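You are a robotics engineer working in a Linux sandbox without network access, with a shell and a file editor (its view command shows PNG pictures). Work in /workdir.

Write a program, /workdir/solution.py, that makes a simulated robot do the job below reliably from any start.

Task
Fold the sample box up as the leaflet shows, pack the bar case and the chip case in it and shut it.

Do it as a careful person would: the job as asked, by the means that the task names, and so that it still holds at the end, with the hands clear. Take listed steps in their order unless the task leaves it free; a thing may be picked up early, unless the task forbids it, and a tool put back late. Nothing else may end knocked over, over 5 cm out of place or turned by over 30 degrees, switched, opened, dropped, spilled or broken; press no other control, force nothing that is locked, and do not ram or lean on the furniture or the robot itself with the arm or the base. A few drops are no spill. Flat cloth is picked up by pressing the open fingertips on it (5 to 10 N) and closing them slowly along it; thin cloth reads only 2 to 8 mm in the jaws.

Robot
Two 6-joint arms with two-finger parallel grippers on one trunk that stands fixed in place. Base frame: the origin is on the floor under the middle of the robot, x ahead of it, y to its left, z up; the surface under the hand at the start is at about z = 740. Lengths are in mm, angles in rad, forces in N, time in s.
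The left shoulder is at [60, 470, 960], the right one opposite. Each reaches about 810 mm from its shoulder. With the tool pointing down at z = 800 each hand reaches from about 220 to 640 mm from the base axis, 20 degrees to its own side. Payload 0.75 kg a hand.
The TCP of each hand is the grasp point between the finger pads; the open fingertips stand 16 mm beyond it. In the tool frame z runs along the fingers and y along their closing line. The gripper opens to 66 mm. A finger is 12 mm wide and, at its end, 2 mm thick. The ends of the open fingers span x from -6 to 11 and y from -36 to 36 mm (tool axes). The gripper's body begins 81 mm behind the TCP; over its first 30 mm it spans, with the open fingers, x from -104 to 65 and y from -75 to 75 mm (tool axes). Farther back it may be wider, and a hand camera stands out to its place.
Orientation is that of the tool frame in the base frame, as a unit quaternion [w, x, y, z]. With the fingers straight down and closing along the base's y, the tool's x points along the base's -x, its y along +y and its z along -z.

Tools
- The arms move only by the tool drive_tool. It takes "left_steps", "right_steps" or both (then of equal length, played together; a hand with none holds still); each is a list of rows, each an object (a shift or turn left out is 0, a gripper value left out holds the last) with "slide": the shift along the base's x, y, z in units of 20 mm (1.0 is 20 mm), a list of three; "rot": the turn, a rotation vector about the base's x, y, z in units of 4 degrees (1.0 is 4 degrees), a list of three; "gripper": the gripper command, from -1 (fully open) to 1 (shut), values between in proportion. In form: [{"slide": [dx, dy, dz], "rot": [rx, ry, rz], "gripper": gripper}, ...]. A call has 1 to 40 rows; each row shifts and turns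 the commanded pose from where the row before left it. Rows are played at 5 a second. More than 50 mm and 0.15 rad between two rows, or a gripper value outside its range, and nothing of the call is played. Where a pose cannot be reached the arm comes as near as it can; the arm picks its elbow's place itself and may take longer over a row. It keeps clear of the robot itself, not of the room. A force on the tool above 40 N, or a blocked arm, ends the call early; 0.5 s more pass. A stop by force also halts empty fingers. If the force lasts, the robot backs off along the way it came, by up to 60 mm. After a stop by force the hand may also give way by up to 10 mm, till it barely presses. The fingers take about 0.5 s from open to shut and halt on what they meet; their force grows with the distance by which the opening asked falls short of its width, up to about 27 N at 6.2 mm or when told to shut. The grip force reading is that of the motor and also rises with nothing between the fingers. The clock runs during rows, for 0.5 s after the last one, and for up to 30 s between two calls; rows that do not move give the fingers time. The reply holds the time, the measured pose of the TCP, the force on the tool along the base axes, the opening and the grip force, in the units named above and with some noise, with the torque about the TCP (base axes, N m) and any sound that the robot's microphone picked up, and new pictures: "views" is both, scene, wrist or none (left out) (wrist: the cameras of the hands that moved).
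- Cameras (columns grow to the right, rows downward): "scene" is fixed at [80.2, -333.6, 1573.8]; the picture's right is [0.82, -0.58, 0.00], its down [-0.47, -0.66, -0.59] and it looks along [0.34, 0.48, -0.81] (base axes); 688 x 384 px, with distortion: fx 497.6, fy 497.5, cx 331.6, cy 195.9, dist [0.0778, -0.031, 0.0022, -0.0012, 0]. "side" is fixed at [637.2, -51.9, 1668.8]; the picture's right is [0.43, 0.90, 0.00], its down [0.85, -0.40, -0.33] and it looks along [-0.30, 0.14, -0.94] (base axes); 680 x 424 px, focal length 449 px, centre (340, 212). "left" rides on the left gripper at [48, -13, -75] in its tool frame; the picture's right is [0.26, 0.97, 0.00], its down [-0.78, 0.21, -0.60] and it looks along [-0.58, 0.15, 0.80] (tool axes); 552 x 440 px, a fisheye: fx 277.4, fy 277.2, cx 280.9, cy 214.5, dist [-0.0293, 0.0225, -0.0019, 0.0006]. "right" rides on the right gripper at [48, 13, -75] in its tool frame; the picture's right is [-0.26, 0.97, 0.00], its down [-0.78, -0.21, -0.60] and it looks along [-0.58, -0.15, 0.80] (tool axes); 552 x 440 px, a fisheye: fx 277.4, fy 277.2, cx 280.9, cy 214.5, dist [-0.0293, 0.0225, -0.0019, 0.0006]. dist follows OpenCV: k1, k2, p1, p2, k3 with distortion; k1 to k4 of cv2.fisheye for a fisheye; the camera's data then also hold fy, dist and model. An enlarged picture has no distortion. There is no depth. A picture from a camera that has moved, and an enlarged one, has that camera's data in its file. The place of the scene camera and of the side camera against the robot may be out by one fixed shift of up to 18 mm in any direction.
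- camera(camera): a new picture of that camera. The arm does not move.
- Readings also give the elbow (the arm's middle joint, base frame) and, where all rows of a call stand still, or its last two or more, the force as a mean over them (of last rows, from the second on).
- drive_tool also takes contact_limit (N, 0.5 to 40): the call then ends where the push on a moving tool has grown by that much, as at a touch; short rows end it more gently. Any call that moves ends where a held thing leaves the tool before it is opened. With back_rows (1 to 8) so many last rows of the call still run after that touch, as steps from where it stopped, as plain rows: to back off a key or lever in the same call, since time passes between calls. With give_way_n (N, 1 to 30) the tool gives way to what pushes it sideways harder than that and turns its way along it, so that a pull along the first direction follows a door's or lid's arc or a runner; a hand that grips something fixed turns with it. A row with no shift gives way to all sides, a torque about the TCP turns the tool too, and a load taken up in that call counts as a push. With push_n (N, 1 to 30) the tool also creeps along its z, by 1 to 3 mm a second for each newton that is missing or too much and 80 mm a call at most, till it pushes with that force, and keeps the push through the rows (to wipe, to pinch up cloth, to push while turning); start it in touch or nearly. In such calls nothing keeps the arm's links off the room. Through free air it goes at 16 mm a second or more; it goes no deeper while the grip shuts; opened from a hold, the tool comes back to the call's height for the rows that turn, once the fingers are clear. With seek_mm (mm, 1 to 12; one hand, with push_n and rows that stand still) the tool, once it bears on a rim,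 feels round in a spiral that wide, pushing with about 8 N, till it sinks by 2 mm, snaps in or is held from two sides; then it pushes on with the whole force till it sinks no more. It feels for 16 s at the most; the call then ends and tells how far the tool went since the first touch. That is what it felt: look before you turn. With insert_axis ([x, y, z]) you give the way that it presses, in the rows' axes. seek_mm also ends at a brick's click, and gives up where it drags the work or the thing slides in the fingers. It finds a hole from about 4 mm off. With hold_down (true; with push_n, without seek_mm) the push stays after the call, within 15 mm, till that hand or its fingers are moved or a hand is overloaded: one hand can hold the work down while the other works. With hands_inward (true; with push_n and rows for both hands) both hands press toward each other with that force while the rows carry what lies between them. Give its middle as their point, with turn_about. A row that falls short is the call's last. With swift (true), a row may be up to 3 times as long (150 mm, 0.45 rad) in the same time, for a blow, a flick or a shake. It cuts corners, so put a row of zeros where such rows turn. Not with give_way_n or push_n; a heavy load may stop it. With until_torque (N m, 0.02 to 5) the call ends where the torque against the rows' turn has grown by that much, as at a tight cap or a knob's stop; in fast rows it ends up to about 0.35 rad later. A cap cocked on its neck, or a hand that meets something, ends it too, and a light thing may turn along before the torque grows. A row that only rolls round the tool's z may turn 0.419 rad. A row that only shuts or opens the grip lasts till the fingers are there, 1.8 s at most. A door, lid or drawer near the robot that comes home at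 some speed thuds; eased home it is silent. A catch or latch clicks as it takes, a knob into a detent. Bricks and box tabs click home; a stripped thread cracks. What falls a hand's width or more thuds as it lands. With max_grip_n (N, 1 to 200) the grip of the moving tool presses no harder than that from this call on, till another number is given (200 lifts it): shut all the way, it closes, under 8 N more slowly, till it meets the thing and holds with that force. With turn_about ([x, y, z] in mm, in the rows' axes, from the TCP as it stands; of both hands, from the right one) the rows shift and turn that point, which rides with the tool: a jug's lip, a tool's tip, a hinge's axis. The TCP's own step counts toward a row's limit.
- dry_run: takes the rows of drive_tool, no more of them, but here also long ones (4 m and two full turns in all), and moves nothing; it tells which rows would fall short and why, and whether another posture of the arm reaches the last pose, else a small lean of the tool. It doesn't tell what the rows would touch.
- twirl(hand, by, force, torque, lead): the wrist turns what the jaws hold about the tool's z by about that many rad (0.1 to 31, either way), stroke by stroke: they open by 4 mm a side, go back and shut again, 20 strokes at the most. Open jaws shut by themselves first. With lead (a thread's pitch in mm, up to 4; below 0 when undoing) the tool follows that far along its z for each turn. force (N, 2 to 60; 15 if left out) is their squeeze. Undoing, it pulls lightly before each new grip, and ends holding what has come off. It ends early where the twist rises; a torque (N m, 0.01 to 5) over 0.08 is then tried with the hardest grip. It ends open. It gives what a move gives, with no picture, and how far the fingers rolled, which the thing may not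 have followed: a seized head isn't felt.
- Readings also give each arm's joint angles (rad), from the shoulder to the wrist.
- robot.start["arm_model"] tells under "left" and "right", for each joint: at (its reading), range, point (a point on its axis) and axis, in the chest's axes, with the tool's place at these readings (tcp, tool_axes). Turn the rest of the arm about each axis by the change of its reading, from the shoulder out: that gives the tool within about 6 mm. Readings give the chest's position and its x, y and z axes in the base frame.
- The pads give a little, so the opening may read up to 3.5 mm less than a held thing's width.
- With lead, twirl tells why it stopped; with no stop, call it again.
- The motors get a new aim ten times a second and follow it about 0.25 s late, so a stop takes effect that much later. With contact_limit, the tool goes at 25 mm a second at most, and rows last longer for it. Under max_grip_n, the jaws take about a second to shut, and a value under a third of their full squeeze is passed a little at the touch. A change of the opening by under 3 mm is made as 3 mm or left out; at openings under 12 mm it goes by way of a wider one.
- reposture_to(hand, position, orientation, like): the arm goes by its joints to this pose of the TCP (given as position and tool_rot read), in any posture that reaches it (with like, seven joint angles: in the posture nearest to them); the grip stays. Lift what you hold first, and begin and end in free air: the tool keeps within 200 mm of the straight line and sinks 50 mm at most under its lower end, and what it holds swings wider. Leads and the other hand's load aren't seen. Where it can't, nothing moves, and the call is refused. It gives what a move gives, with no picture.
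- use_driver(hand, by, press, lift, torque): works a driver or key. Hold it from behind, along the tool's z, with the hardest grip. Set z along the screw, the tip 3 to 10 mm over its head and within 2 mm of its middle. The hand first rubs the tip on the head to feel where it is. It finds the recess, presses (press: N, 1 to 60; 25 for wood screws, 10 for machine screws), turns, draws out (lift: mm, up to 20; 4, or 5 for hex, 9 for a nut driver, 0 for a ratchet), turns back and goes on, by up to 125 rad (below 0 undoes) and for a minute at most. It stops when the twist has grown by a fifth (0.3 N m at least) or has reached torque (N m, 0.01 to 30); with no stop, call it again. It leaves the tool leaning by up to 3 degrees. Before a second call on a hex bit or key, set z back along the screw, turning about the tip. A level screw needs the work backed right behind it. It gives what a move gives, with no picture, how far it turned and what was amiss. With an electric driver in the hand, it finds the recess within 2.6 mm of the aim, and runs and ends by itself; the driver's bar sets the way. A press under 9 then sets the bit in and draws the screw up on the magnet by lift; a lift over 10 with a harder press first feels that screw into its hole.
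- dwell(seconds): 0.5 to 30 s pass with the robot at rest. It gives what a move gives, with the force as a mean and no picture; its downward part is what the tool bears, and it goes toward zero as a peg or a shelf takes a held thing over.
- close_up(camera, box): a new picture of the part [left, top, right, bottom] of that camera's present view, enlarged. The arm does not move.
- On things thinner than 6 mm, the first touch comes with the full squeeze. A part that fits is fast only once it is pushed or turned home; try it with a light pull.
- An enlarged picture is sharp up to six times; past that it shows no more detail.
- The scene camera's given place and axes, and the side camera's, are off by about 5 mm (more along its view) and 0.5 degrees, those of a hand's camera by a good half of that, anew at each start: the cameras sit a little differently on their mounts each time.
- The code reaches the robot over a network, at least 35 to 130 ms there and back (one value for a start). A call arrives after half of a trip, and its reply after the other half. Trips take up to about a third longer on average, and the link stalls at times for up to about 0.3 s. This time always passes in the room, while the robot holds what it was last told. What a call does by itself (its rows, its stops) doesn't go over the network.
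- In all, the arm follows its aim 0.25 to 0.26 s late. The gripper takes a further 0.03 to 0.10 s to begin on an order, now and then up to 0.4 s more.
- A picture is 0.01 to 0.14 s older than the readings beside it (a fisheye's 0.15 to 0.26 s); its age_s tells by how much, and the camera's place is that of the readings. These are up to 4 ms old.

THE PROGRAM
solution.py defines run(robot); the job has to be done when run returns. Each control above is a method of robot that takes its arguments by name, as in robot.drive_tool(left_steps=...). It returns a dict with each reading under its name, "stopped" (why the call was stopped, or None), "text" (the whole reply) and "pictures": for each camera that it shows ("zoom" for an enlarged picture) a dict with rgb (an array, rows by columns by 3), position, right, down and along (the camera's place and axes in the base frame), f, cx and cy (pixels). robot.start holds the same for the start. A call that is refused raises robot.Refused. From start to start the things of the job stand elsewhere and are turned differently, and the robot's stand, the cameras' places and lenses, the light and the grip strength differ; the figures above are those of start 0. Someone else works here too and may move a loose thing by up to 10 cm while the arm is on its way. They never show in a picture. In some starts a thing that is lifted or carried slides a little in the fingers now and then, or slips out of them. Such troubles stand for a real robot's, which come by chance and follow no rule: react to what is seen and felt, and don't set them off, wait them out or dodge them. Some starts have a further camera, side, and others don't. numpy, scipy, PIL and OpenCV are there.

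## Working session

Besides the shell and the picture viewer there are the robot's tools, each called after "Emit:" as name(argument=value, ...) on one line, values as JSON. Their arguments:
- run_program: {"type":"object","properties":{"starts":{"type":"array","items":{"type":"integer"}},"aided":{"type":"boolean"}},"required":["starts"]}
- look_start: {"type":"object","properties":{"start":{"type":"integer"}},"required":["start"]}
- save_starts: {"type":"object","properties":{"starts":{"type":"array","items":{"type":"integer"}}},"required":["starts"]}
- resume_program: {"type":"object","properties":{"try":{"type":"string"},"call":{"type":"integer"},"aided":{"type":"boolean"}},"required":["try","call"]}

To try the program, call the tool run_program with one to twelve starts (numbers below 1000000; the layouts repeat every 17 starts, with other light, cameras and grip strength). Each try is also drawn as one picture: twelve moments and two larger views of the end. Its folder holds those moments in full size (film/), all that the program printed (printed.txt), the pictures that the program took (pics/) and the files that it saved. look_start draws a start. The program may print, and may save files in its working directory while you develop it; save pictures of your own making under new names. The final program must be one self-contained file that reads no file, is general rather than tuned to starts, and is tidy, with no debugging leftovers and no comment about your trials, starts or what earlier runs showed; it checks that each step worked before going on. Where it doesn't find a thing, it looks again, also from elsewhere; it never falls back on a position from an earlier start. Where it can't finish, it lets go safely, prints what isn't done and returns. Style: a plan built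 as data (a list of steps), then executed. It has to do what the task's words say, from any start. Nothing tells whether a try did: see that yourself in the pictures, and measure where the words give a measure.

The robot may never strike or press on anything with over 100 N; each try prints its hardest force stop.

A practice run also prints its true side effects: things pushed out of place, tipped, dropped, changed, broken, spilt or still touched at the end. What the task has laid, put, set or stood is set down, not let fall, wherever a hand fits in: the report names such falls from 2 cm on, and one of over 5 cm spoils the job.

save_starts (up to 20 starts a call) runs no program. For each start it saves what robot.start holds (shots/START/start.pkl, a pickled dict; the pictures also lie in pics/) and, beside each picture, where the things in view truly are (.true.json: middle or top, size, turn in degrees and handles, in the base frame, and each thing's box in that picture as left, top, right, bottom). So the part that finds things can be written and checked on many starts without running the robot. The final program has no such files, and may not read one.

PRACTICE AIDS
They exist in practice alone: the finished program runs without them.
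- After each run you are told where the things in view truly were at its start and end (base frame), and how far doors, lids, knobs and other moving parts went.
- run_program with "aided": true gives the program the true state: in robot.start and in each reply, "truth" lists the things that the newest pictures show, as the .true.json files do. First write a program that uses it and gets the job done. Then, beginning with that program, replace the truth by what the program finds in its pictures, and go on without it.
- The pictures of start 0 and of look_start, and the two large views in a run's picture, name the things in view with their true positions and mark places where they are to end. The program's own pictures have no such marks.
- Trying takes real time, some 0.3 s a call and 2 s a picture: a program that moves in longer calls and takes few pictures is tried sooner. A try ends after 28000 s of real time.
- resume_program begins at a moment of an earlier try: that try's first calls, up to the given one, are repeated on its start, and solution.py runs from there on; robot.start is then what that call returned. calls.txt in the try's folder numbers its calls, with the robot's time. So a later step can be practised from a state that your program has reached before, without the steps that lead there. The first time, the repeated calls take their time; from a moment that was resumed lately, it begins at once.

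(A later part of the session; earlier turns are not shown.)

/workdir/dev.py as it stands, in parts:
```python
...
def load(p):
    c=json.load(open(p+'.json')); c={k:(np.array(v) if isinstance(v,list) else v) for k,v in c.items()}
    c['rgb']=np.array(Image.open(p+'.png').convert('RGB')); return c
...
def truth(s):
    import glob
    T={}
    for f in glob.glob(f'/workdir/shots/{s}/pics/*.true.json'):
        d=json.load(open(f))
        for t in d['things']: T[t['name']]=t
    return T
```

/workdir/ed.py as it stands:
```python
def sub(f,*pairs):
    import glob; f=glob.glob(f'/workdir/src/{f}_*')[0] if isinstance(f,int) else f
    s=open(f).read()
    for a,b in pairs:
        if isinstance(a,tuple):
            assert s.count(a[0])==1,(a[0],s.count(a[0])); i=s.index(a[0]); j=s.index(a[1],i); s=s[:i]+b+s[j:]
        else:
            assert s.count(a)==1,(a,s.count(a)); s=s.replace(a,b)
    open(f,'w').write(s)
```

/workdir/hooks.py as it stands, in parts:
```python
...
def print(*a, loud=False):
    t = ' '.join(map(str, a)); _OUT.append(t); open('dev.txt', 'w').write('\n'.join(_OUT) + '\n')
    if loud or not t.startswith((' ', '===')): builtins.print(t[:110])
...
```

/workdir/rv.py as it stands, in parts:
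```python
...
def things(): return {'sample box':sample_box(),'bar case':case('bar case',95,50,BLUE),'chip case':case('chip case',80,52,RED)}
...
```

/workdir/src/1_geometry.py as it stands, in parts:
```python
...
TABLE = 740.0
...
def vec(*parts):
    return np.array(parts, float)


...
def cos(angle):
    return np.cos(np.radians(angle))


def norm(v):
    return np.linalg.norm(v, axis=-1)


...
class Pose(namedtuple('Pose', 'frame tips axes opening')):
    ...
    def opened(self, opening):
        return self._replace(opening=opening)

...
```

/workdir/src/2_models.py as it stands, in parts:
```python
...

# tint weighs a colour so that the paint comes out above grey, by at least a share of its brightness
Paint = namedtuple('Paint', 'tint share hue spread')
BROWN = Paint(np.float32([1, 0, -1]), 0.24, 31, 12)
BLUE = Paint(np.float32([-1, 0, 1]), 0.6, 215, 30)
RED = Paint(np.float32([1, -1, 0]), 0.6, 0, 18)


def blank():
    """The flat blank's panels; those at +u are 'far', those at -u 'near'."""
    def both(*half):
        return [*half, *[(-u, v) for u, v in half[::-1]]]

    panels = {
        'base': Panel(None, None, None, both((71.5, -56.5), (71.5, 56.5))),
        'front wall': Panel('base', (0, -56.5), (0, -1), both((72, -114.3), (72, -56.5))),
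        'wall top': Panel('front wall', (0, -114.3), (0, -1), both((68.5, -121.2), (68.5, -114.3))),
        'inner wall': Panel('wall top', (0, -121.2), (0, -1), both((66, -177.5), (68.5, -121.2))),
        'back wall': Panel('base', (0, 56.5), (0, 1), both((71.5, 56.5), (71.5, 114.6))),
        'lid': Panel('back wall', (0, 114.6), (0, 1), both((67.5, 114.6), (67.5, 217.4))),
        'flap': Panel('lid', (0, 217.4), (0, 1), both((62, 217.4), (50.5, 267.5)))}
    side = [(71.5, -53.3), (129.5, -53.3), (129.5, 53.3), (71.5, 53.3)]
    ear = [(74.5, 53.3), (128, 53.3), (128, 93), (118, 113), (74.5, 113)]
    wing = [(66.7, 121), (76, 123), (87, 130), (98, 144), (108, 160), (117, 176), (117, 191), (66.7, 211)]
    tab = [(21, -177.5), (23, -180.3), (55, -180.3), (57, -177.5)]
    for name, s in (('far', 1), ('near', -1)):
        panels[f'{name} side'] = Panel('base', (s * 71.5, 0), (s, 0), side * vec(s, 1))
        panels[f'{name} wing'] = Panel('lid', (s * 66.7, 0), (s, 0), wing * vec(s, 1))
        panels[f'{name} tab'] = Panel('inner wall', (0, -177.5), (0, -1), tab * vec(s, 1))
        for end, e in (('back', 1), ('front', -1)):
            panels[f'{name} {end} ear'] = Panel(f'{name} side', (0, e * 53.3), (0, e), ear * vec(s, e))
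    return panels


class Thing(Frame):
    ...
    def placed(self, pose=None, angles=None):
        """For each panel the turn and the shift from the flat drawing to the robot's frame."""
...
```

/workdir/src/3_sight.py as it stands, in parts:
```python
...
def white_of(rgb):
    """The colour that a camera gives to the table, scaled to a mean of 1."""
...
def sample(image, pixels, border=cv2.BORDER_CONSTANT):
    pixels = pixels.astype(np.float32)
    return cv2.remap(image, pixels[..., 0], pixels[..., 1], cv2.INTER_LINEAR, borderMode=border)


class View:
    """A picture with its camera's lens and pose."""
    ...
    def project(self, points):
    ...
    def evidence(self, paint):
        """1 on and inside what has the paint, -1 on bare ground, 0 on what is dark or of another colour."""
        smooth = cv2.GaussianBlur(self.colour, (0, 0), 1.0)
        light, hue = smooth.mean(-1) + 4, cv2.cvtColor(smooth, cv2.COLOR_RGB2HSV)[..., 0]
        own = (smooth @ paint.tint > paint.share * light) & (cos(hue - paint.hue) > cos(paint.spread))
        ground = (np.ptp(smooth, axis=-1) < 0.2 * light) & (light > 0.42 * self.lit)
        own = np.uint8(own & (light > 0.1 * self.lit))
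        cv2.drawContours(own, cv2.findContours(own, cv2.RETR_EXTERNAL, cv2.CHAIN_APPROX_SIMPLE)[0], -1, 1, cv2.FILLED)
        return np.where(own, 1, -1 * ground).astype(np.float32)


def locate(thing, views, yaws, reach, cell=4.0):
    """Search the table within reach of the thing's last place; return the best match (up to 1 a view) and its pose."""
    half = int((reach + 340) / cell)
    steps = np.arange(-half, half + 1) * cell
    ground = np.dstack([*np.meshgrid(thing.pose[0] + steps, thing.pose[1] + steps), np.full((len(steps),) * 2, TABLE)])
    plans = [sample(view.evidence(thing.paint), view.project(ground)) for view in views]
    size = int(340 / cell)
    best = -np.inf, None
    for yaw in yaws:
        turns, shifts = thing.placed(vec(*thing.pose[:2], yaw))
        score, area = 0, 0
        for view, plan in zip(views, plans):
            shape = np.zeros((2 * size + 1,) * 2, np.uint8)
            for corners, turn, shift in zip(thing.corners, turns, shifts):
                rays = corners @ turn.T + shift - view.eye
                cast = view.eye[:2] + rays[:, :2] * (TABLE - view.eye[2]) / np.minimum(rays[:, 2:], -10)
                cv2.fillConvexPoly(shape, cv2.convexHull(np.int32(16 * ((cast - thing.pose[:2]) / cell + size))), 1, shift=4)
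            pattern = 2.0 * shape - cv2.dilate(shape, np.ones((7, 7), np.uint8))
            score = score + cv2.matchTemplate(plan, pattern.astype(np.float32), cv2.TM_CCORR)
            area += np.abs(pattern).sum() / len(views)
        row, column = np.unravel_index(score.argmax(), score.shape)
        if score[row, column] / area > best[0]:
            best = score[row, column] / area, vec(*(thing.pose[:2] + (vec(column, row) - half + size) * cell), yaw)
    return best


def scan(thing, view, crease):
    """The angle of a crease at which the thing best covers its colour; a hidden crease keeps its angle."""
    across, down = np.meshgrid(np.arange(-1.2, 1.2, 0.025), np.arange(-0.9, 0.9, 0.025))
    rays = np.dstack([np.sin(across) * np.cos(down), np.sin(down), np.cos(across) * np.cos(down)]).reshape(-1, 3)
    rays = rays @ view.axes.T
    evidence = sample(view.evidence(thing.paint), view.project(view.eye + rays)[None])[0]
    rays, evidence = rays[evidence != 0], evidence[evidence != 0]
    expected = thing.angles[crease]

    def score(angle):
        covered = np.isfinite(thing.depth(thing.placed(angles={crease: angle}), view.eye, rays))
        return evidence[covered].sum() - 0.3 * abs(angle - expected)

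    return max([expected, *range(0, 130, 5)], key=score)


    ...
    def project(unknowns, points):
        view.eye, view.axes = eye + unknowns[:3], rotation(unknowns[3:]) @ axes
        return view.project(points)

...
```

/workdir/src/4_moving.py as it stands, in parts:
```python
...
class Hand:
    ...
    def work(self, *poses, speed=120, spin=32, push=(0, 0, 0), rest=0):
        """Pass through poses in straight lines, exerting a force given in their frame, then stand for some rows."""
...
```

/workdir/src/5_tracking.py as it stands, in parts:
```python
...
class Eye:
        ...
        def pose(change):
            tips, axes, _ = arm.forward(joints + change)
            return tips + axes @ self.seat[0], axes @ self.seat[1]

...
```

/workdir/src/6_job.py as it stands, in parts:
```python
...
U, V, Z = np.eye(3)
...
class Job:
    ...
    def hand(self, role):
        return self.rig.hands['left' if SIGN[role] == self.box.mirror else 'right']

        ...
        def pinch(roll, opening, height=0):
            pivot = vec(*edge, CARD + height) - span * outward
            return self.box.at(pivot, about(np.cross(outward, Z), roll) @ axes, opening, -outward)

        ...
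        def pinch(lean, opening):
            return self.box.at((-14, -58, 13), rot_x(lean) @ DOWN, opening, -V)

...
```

Emit:
resume_program(try="056_start17", call=541, aided=true)

```text
start 17: the program ran to its end; ended at 1051 s after 21 calls; force stops 0; side effects: sample box right side is still touched; picture: runs/058_start17/film.png
truly, at the start (base frame, mm): sample box middle [482.0, 92.0, 741.0], turned -8.0 degrees; bar case middle [266.0, -41.0, 748.0], turned -122.0 degrees; sample box inside top [483.0, 94.0, 743.0], turned -8.0 degrees; chip case middle [425.0, -170.0, 748.0], turned -157.0 degrees; sample box left side middle [383.0, 106.0, 741.0], turned to -0.0 degrees (shut 90.0, open 0.0); sample box left back ear middle [394.0, 188.0, 741.0], turned to 0.0 degrees (shut 90.0, open 0.0); sample box left front ear middle [371.0, 24.0, 741.0], turned to -0.0 degrees (shut 90.0, open 0.0); sample box inner wall middle [462.0, -57.0, 741.0], turned to -0.0 degrees (shut 90.0, open 0.0); sample box wall top middle [466.0, -25.0, 741.0], turned to -0.0 degrees (shut 90.0, open 0.0); sample box back wall middle [494.0, 177.0, 741.0], turned to -0.0 degrees (shut 90.0, open 0.0); sample box left lid wing middle [420.0, 271.0, 741.0], turned to 0.0 degrees (shut 90.0, open 0.0); sample box front wall middle [471.0, 7.0, 741.0], turned to -0.0 degrees (shut 90.0, open 0.0); sample box lid middle [505.0, 257.0, 741.0], turned to -0.0 degrees (shut 90.0, open 0.0); sample box right side middle [582.0, 78.0, 741.0], turned to -0.0 degrees (shut 90.0, open 0.0); sample box right back ear middle [593.0, 160.0, 741.0], turned to 0.0 degrees (shut 90.0, open 0.0); sample box right front ear middle [571.0, -4.0, 741.0], turned to -0.0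 degrees (shut 90.0, open 0.0)
truly, at the end (base frame, mm): sample box middle [362.0, 6.0, 741.0], turned -2.0 degrees; bar case middle [288.0, -369.0, 748.0], turned -90.0 degrees; sample box inside top [362.0, 8.0, 743.0], turned -2.0 degrees; chip case middle [457.0, -372.0, 748.0], turned 90.0 degrees; sample box right side middle [434.0, 4.0, 771.0], turned to 89.4 degrees (shut 90.0, open 0.0); sample box right back ear middle [406.0, 57.0, 771.0], turned to 91.3 degrees (shut 90.0, open 0.0); sample box right front ear middle [403.0, -49.0, 771.0], turned to 89.6 degrees (shut 90.0, open 0.0); sample box back wall middle [365.0, 92.0, 741.0], turned to 0.1 degrees (shut 90.0, open 0.0); sample box inner wall middle [360.0, -43.0, 773.0], turned to 108.8 degrees (shut 90.0, open 0.0); sample box wall top middle [360.0, -47.0, 801.0], turned to 69.6 degrees (shut 90.0, open 0.0); sample box front wall middle [360.0, -51.0, 771.0], turned to 89.8 degrees (shut 90.0, open 0.0); sample box left back ear middle [322.0, 60.0, 770.0], turned to 91.1 degrees (shut 90.0, open 0.0); sample box left front ear middle [318.0, -46.0, 771.0], turned to 89.6 degrees (shut 90.0, open 0.0); sample box left side middle [291.0, 9.0, 771.0], turned to 90.1 degrees (shut 90.0, open 0.0); sample box right lid wing middle [455.0, 172.0, 742.0], turned to 0.6 degrees (shut 90.0, open 0.0); sample box lid middle [368.0, 172.0, 742.0], turned to -0.0 degrees (shut 90.0, open 0.0)
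truly, parts that move: sample box left side turns from 90 (shut) to 0 (open) degrees: -0 at the start, -0 to 90.2 on the way, 90.1 at the end; sample box left back ear turns from 90 (shut) to 0 (open) degrees: 0 at the start, 0 to 91.2 on the way, 91.1 at the end; sample box left front ear turns from 90 (shut) to 0 (open) degrees: -0 at the start, -0 to 91.4 on the way, 89.6 at the end; sample box inner wall turns from 90 (shut) to 0 (open) degrees: -0 at the start, -0 to 110 on the way, 108.8 at the end; sample box wall top turns from 90 (shut) to 0 (open) degrees: -0 at the start, -0 to 97.7 on the way, 69.6 at the end; sample box back wall turns from 90 (shut) to 0 (open) degrees: -0 at the start, -0.2 to 0.2 on the way, 0.1 at the end; sample box left lid wing turns from 90 (shut) to 0 (open) degrees: 0 at the start, 0 to 0 on the way, 0 at the end; sample box front wall turns from 90 (shut) to 0 (open) degrees: -0 at the start, -0 to 90.5 on the way, 89.8 at the end
```

```bash
cd /workdir; cat runs/058_start17/dev.txt | cut -c1-170
```

```text
    [542]r roll_in_inner_wall:14 e[ 1.  -0.7  1.7] F[ 7  4 -5] w66.0/0.1
    [543]r roll_in_inner_wall:15 e[-1.  -0.7 -1.5] F[-5 -4  3] w66.0/0.1
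    [544]r roll_in_inner_wall:16 e[ 2.2 -0.5  3.3] F[ -5 -10   3] w62.0/0.0
       box 364 7 741 -2.0 0 fbe=91 ffe=92 fs=90 fw=90 iw=22 nbe=91 nfe=91 ns=89 wt=59
   STOP[546] stopped in row 16 (right hand): the held thing left the tool; the commanded pose is now the measured
    [548]r roll_in_inner_wall:18 e[ 2.7 -0.4  2.9] F[ 7 11 -3] w27.1/1.3
       box 364 7 741 -2.0 0 iw=61 wt=98
    [550]r roll_in_inner_wall:20 e[ 1.9 -2.   0.1] F[ 8 12 -5] w20.8/12.4
       box 364 6 742 -2.0 0 ffe=90 fw=89 iw=78 nfe=90 wt=87
    [552]r roll_in_inner_wall:22 e[ 2.1 -3.6 -0.7] F[ 7 11 -1] w16.5/20.9
       box 363 6 742 -1.0 0 iw=101 wt=71
    [554]r roll_in_inner_wall:23 e[ 0.5 -5.5  0.9] F[ -9 -17   5] w8.6/16.8
       box 362 6 741 -2.0 0 iw=110
    [556]r roll_in_inner_wall:26 e[ 1.7 -3.6  0.7] F[-6 -9  2] w28.7/0.0
       box 362 6 741 -2.0 0 
    [558]r roll_in_inner_wall:27 e[ 1.7 -1.7 -3.7] F[-1  0 -5] w28.7/0.0
    [559]r roll_in_inner_wall:28 e[ 2.4 -0.6 -0.6] F[ 6  8 -2] w65.7/0.0
       box 362 6 741 -2.0 0 
  [561]r sam 109/0 mv[-2.5 -0.6 -0.9] d[ 1.5  0.5 -0.2] fw=89/90 wt=80/70 iw=100/109
=== 12 roll in the inner wall | call 562 t 1051
```

```bash
cd /workdir; python3 - <<'E'
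from ed import sub
sub(6,("hand.work(pinch(-2, hand.width).opened(None), spin=20, rest=2)","hand.work(pinch(-4, 10).opened(None), spin=20, rest=2)"))
E
for s in 22 33; do echo == $s; head -34 runs/056_start$s/dev.txt | cut -c1-130 | grep -v "pick:\|put:"; done; python3 rv.py 056_start32 812 819 832 056_start33 $(grep -o "\[[0-9]*\]r bar" runs/056_start33/dev.txt | head -2 | tr -dc '0-9\n') 056_start22 $(grep -o "\[[0-9]*\]r bar" runs/056_start22/dev.txt | head -1 | tr -dc '0-9\n')
```

```text
== 22
  [6] locate sample box 2.68 [384.  80.  36.]
  [6] locate bar case 0.70 [ 460.  -52. -144.]
  [6] locate chip case 1.61 [ 380. -240.  -60.]
  [8]l sam 208/0 mv[ 2.4 -1.4  0.1] d[8.4 1.6 3.1]
  [10]l sam 244/0 mv[-2.  -1.6 -2.2] d[ 6.3 -0.   0.9]
  [12]l sam 204/0 mv[-1.6  3.5  0.1] d[4.8 3.5 1.1]
  [15]r sam 152/0 mv[-5.  -3.1 -0.8] d[-0.3  0.5  0.3]
  [17]r sam 188/0 mv[-2.6 -1.8 -0.4] d[-2.9 -1.4 -0.2]
  [19]r sam 122/0 mv[-0.4 -0.6 -0. ] d[-3.3 -2.  -0.2]
=== 0 find the blank | call 21 t 32
  [23]r bar 0/17 mv[0. 0. 0.] d[196.  74.  44.] BAD
set the bar case aside: the bar case is not as it was
  [29]l sam 257/0 mv[-0.2 -1.2 -0.1] d[-3.5 -3.2 -0.3]
  [30]r sam 146/0 mv[-0.5  3.9  0.1] d[-3.9  0.7 -0.2]
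  [34] locate bar case 0.69 [ 780. -500.  120.]
    [35]r draw_nearer:7 e[-4.5 -2.2 11.2] F[-24  17   1] w29.9/0.0
  [36]r bar 0/43 mv[0. 0. 0.] d[ 516. -374.  -52.] BAD
set the bar case aside: the bar case is not as it was
   STOP[38] stopped in row 2 (right hand): the force on the tool passed its limit at 40 N (the readings are from
set the bar case aside: stopped in row 2 (right hand): the force on the tool passed its limit at 40 N (the readings are from after
Not done: set the bar case aside
== 33
  [6] locate sample box 2.94 [524. 224. -24.]
  [6] locate bar case 0.81 [600. -48. -66.]
  [6] locate chip case 1.86 [600. -48. -66.]
  [8]l sam 274/0 mv[ 7.3 -7.   3. ] d[ 8.3 -1.   1. ]
  [10]l sam 206/0 mv[-0.2 -0.2 -0.7] d[ 8.1 -1.2  0.3]
  [12]l sam 257/0 mv[-3.6  5.4  0.3] d[4.5 4.2 0.6]
  [15]r sam 191/0 mv[-1.5 -3.6 -0.3] d[3.  0.6 0.3]
  [17]r sam 183/0 mv[-0.1 -0.7  0.1] d[ 2.9 -0.1  0.4]
  [19]r sam 69/0 mv[-0.7 -1.5 -0.2] d[ 2.2 -1.6  0.2]
=== 0 find the blank | call 21 t 33
  [23]r bar 0/38 mv[0. 0. 0.] d[272. -38.  22.] BAD
set the bar case aside: the bar case is not as it was
  [29]l sam 260/0 mv[-0.2 -0.5  0. ] d[ 2.1 -2.   0.2]
  [30]r sam 266/0 mv[0.8 2.7 0. ] d[2.9 0.7 0.3]
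  [34] locate bar case 0.91 [600. -56. 112.]
  [36]r bar 0/32 mv[0. 0. 0.] d[272. -46.  20.] BAD
set the bar case aside: the bar case is not as it was
  [42]l sam 260/0 mv[-0.4 -1.7  0.1] d[ 2.5 -1.1  0.4]
  [43]r sam 267/0 mv[ 0.3  1.7 -0.1] d[2.7 0.6 0.3]
  [47] locate bar case 0.93 [600. -56. 112.]
  [49]r bar 0/32 mv[0. 0. 0.] d[272. -46.  20.] BAD
set the bar case aside: the bar case is not as it was
Not done: set the bar case aside
056_start32 812 58 0 [-1.5 -4.9 -0.1] {}
056_start32 819 51 0 [ 0.8 -0.1 -0.1] {}
056_start32 832 12 0 [-1.3 -3.6  1.3] {}
056_start33 23 0 38 [0. 0. 0.] {}
056_start33 36 0 32 [0. 0. 0.] {}
056_start22 23 0 17 [0. 0. 0.] {}
```

View /workdir/a.png

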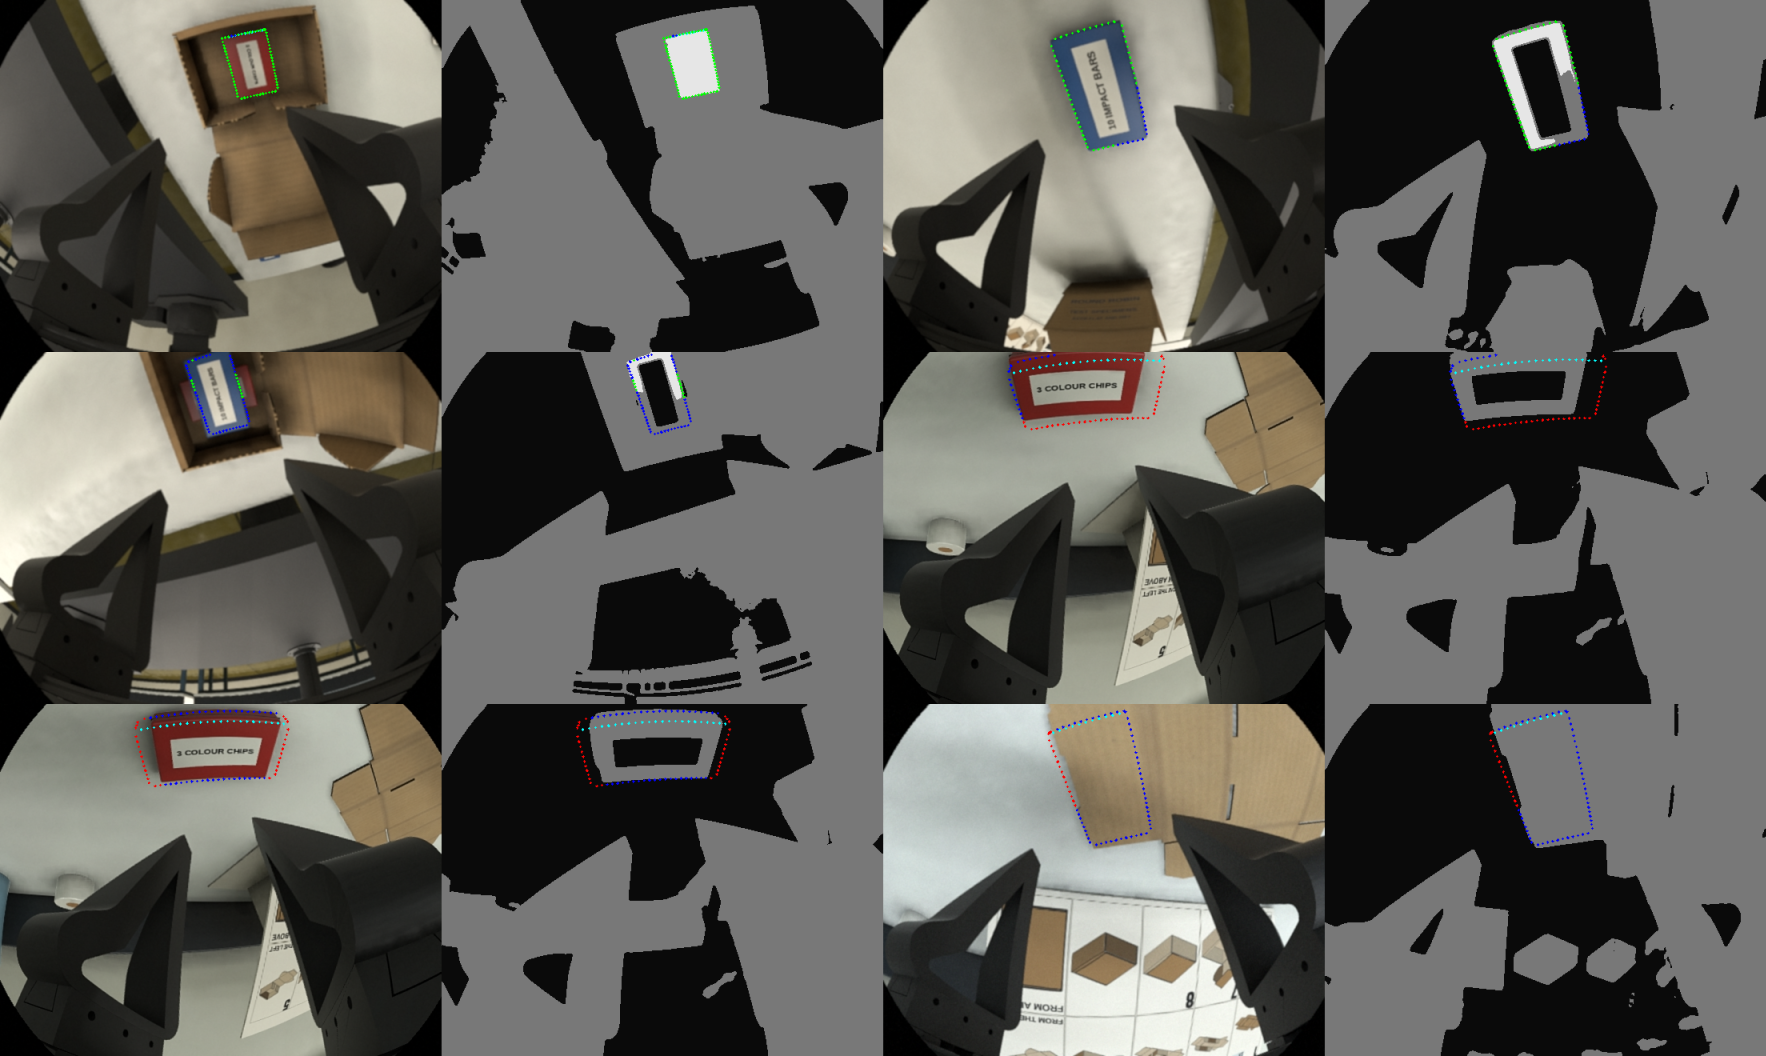

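```bash
cd /workdir; cat > cs.py <<'E'
from tv import *
R={'bar case':[], 'chip case':[]}
for n in range(17):
    S=pickle.load(open(f'shots/{n}/start.pkl','rb')); T=truth(n)
    for cam in ('scene','side'):
        if cam not in S['pictures']: continue
        v=View(S['pictures'][cam],white_of(S['pictures'][cam]['rgb']))
        sm=cv2.GaussianBlur(v.colour,(0,0),1.0); light=sm.mean(-1)+4; hue=cv2.cvtColor(sm,cv2.COLOR_RGB2HSV)[...,0]
        for name,p in (('bar case',BLUE),('chip case',RED)):
            c=v.project(vec(*T[name]['centre'])).astype(int); w=slice(max(0,c[1]-35),c[1]+35),slice(max(0,c[0]-35),c[0]+35)
            sh=(sm@p.tint/light)[w]; m=(sh>.3)&(cos(hue[w]-p.hue)>cos(p.spread if p is BLUE else 14))
            if m.sum()>30: R[name].append((n,cam,m.sum(),*np.percentile(sh[m],[20,50,90]).round(2),*np.percentile((hue[w][m]+90)%360-90,[10,90]).round()))
            else: R[name].append((n,cam,m.sum()))
for k,v in R.items():
    print(k)
    for r in v: print('  ',*r,end=' |')
    print()
print([ 'side' in pickle.load(open(f'shots/{n}/start.pkl','rb'))['pictures'] for n in range(17)])
E
python3 cs.py
```

```text
bar case
   0 scene 988 0.47 0.68 0.8 217.0 219.0 |   0 side 466 0.36 0.42 0.46 220.0 222.0 |   1 scene 585 0.44 0.65 0.82 218.0 219.0 |   1 side 753 0.46 0.7 0.9 217.0 219.0 |   2 scene 350 0.37 0.59 0.84 216.0 217.0 |   2 side 429 0.42 0.64 0.83 217.0 219.0 |   3 scene 1196 0.47 0.66 0.76 218.0 220.0 |   3 side 529 0.42 0.61 0.81 217.0 220.0 |   4 scene 615 0.45 0.66 0.91 216.0 218.0 |   4 side 442 0.41 0.6 0.79 217.0 219.0 |   5 scene 251 0.36 0.47 0.67 219.0 221.0 |   5 side 426 0.35 0.42 0.51 220.0 222.0 |   6 scene 297 0.39 0.54 0.77 213.0 218.0 |   6 side 466 0.44 0.63 0.77 213.0 216.0 |   7 scene 1132 0.51 0.78 0.97 216.0 218.0 |   7 side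 761 0.48 0.73 0.89 216.0 218.0 |   8 scene 335 0.4 0.63 0.81 216.0 219.0 |   8 side 496 0.43 0.64 0.83 217.0 219.0 |   9 scene 1311 0.44 0.59 0.66 216.0 220.0 |   9 side 878 0.48 0.72 0.87 217.0 219.0 |   10 scene 212 0.4 0.54 0.68 217.0 221.0 |   10 side 423 0.39 0.51 0.61 219.0 221.0 |   11 scene 293 0.43 0.65 0.85 217.0 219.0 |   11 side 579 0.44 0.65 0.8 218.0 219.0 |   12 scene 189 0.37 0.52 0.8 216.0 219.0 |   12 side 357 0.42 0.61 0.81 217.0 220.0 |   13 scene 664 0.43 0.64 0.82 217.0 219.0 |   13 side 448 0.39 0.5 0.6 219.0 221.0 |   14 scene 411 0.45 0.67 0.81 217.0 218.0 |   14 side 608 0.45 0.7 0.88 217.0 218.0 |   15 scene 565 0.4 0.71 0.97 217.0 219.0 |   15 side 791 0.48 0.75 0.97 216.0 218.0 |   16 scene 636 0.46 0.67 0.84 216.0 218.0 |   16 side 514 0.42 0.61 0.73 218.0 219.0 |
chip case
   0 scene 1055 0.55 0.95 1.2 1.0 3.0 |   0 side 605 0.4 0.54 0.66 -2.0 -0.0 |   1 scene 1029 0.53 0.89 1.15 1.0 2.0 |   1 side 699 0.49 0.84 1.15 1.0 2.0 |   2 scene 324 0.45 0.74 1.03 1.0 2.0 |   2 side 477 0.46 0.79 1.12 1.0 3.0 |   3 scene 880 0.49 0.84 1.05 1.0 2.0 |   3 side 336 0.43 0.7 1.07 1.0 3.0 |   4 scene 540 0.48 0.87 1.15 2.0 5.0 |   4 side 337 0.43 0.65 1.04 2.0 4.0 |   5 scene 213 0.37 0.55 0.82 -2.0 1.0 |   5 side 517 0.44 0.65 0.9 0.0 2.0 |   6 scene 451 0.46 0.75 1.05 -1.0 3.0 |   6 side 534 0.45 0.76 1.15 -1.0 2.0 |   7 scene 857 0.53 0.87 1.14 1.0 4.0 |   7 side 673 0.52 0.92 1.24 1.0 3.0 |   8 scene 542 0.45 0.81 1.12 1.0 2.0 |   8 side 376 0.44 0.71 1.02 1.0 2.0 |   9 scene 1312 0.42 0.57 0.79 -1.0 3.0 |   9 side 829 0.53 0.92 1.21 2.0 3.0 |   10 scene 219 0.4 0.62 0.92 1.0 3.0 |   10 side 527 0.47 0.75 1.0 1.0 2.0 |   11 scene 892 0.51 0.87 1.13 0.0 2.0 |   11 side 468 0.44 0.61 0.78 -2.0 -0.0 |   12 scene 397 0.43 0.67 1.02 1.0 3.0 |   12 side 577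 0.43 0.64 0.84 -1.0 1.0 |   13 scene 0 |   13 side 648 0.45 0.76 0.97 1.0 2.0 |   14 scene 448 0.42 0.75 1.07 1.0 3.0 |   14 side 541 0.49 0.83 1.15 2.0 3.0 |   15 scene 407 0.45 0.75 1.07 -2.0 2.0 |   15 side 735 0.49 0.82 1.17 -1.0 2.0 |   16 scene 462 0.48 0.76 1.08 1.0 3.0 |   16 side 479 0.5 0.84 1.13 1.0 3.0 |
[True, True, True, True, True, True, True, True, True, True, True, True, True, True, True, True, True]
```

```bash
cd /workdir; python3 - <<'E'
from ed import sub
sub(2,(("# tint weighs","def blank"),'''# tint weighs a colour so that the paint comes out above grey, by at least a share of its brightness
Paint = namedtuple('Paint', 'tint share hue spread labelled')
BROWN = Paint(np.float32([1, 0, -1]), 0.24, 31, 12, False)
BLUE = Paint(np.float32([-1, 0, 1]), 0.32, 218, 12, True)
RED = Paint(np.float32([1, -1, 0]), 0.36, 1, 11, True)


'''))
sub(3,("""        cv2.drawContours(own, cv2.findContours(own, cv2.RETR_EXTERNAL, cv2.CHAIN_APPROX_SIMPLE)[0], -1, 1, cv2.FILLED)
""","""        if paint.labelled:
            for rim in cv2.findContours(own, cv2.RETR_EXTERNAL, cv2.CHAIN_APPROX_SIMPLE)[0]:
                cv2.fillConvexPoly(own, cv2.convexHull(rim), 1)
"""),
(("def locate(","def scan("),'''def locate(thing, views, yaws, reach, cell=4.0):
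    """Search the table within reach of the thing's last place; return the best match (up to 1 a view) and its pose."""
    size, half = int(340 / cell), int((reach + 340) / cell)
    steps = np.arange(-half, half + 1) * cell
    x, y = np.meshgrid(thing.pose[0] + steps, thing.pose[1] + steps)
    ground, within_reach = np.dstack([x, y, np.full_like(x, TABLE)]), (x > 120) & (x < 720) & (np.abs(y) < 520)
    plans = [sample(view.evidence(thing.paint), view.project(ground)) * within_reach for view in views]
    best = -np.inf, None
    for yaw in yaws:
        turns, shifts = thing.placed(vec(*thing.pose[:2], yaw))
        score = 0
        for view, plan in zip(views, plans):
            shape = np.zeros((2 * size + 1,) * 2, np.float32)
            for corners, turn, shift in zip(thing.corners, turns, shifts):
                rays = corners @ turn.T + shift - view.eye
                cast = view.eye[:2] + rays[:, :2] * (TABLE - view.eye[2]) / np.minimum(rays[:, 2:], -10)
                cv2.fillConvexPoly(shape, cv2.convexHull(np.int32(16 * ((cast - thing.pose[:2]) / cell + size))), 1, shift=4)
            ring = cv2.dilate(shape, np.ones((7, 7))) - shape
            match = cv2.matchTemplate(plan, shape, cv2.TM_CCORR) - cv2.matchTemplate(plan.clip(0), ring, cv2.TM_CCORR)
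            score = score + match.clip(0) / max(1, shape.sum())
        row, column = np.unravel_index(score.argmax(), score.shape)
        if score[row, column] > best[0]:
            best = score[row, column], vec(*(thing.pose[:2] + (vec(column, row) - half + size) * cell), yaw)
    return best


'''))
E
cat > ls.py <<'E'
# locate test on survey pictures of runs
from rv import *
import os,time
for run in sys.argv[1:]:
    n=int(run.split('start')[1])%17; from dev import truth; T=truth(n)
    fs=[f[:-4] for f in sorted(glob.glob(f'runs/{run}/pics/*.png'))]; first=[f for f in fs if '/000_' in f]; W={f.split('_')[-1]:white_of(load(f)['rgb']) for f in first}
    nxt=[f for f in fs if '/000_' not in f][:4]; V={f.split('_')[-1]:View(load(f),W[f.split('_')[-1]]) for f in nxt}; out=run
    for name,t in things().items():
        for cams in (list(V),[c for c in V if c!='side']):
            t0=time.time(); s,p=locate(t,[V[c] for c in cams],range(-180,180,6) if 'box' in name else range(0,180,8),520); tr=T[name]
            out+=f' |{name[:3]} {s:.2f} {norm(p[:2]-tr["centre"][:2]):.0f} {(p[2]-tr["yaw"]+90)%180-90:.0f}'
    print(out)
E
time python3 ls.py 056_start17 056_start20 056_start21 056_start22 056_start23 056_start25 056_start26 056_start27 056_start32 056_start33 055_start2 055_start6 055_start9 055_start15
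```

```text
056_start17 |sam 2.89 10 2 |sam 2.20 26 2 |bar 0.81 35 6 |bar 0.81 35 6 |chi 1.23 6 1 |chi 0.92 47 1
056_start20 |sam 2.36 7 -1 |sam 1.67 13 -1 |bar 1.87 1 -6 |bar 1.34 5 2 |chi 1.83 4 7 |chi 1.32 4 -1
056_start21 |sam 2.45 1 3 |sam 1.72 1 3 |bar 1.81 4 -2 |bar 1.23 6 -2 |chi 2.83 6 1 |chi 2.06 3 1
056_start22 |sam 2.70 7 3 |sam 1.81 6 3 |bar 0.89 7 -4 |bar 0.42 27 -4 |chi 1.13 12 -5 |chi 0.81 26 -5
056_start23 |sam 2.31 2 1 |sam 1.56 5 1 |bar 1.81 10 0 |bar 1.22 15 0 |chi 1.62 9 -8 |chi 1.11 9 8
056_start25 |sam 2.19 4 -2 |sam 1.39 10 -2 |bar 1.51 13 4 |bar 1.29 20 4 |chi 1.90 13 3 |chi 1.46 15 3
056_start26 |sam 1.70 18 0 |sam 1.21 27 0 |bar 1.60 6 11 |bar 1.20 13 11 |chi 2.13 23 4 |chi 2.13 23 4
056_start27 |sam 2.55 2 2 |sam 1.72 8 2 |bar 1.49 2 -3 |bar 0.77 7 -3 |chi 2.01 3 -3 |chi 1.45 7 -3
056_start32 |sam 2.79 13 0 |sam 2.13 17 0 |bar 1.25 7 1 |bar 0.99 23 5 |chi 1.86 15 4 |chi 1.68 19 4
056_start33 |sam 2.95 6 -2 |sam 2.08 6 -2 |bar 0.77 2 4 |bar 0.21 13 4 |chi 2.15 6 2 |chi 1.43 10 2
055_start2 |sam 2.77 7 3 |sam 1.92 10 3 |bar 1.58 5 5 |bar 1.10 12 5 |chi 1.61 12 -4 |chi 1.03 16 -4
055_start6 |sam 2.13 5 1 |sam 1.36 13 1 |bar 1.71 15 0 |bar 1.07 17 0 |chi 1.17 5 8 |chi 0.89 37 0
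055_start9 |sam 1.77 6 0 |sam 1.17 25 0 |bar 1.22 5 11 |bar 0.86 15 11 |chi 1.81 23 4 |chi 1.81 23 4
055_start15 |sam 2.76 5 0 |sam 2.04 9 0 |bar 1.41 6 1 |bar 1.19 19 13 |chi 2.11 4 -4 |chi 1.62 7 4
real	0m32.155s
user	0m32.030s
sys	0m0.505s
```

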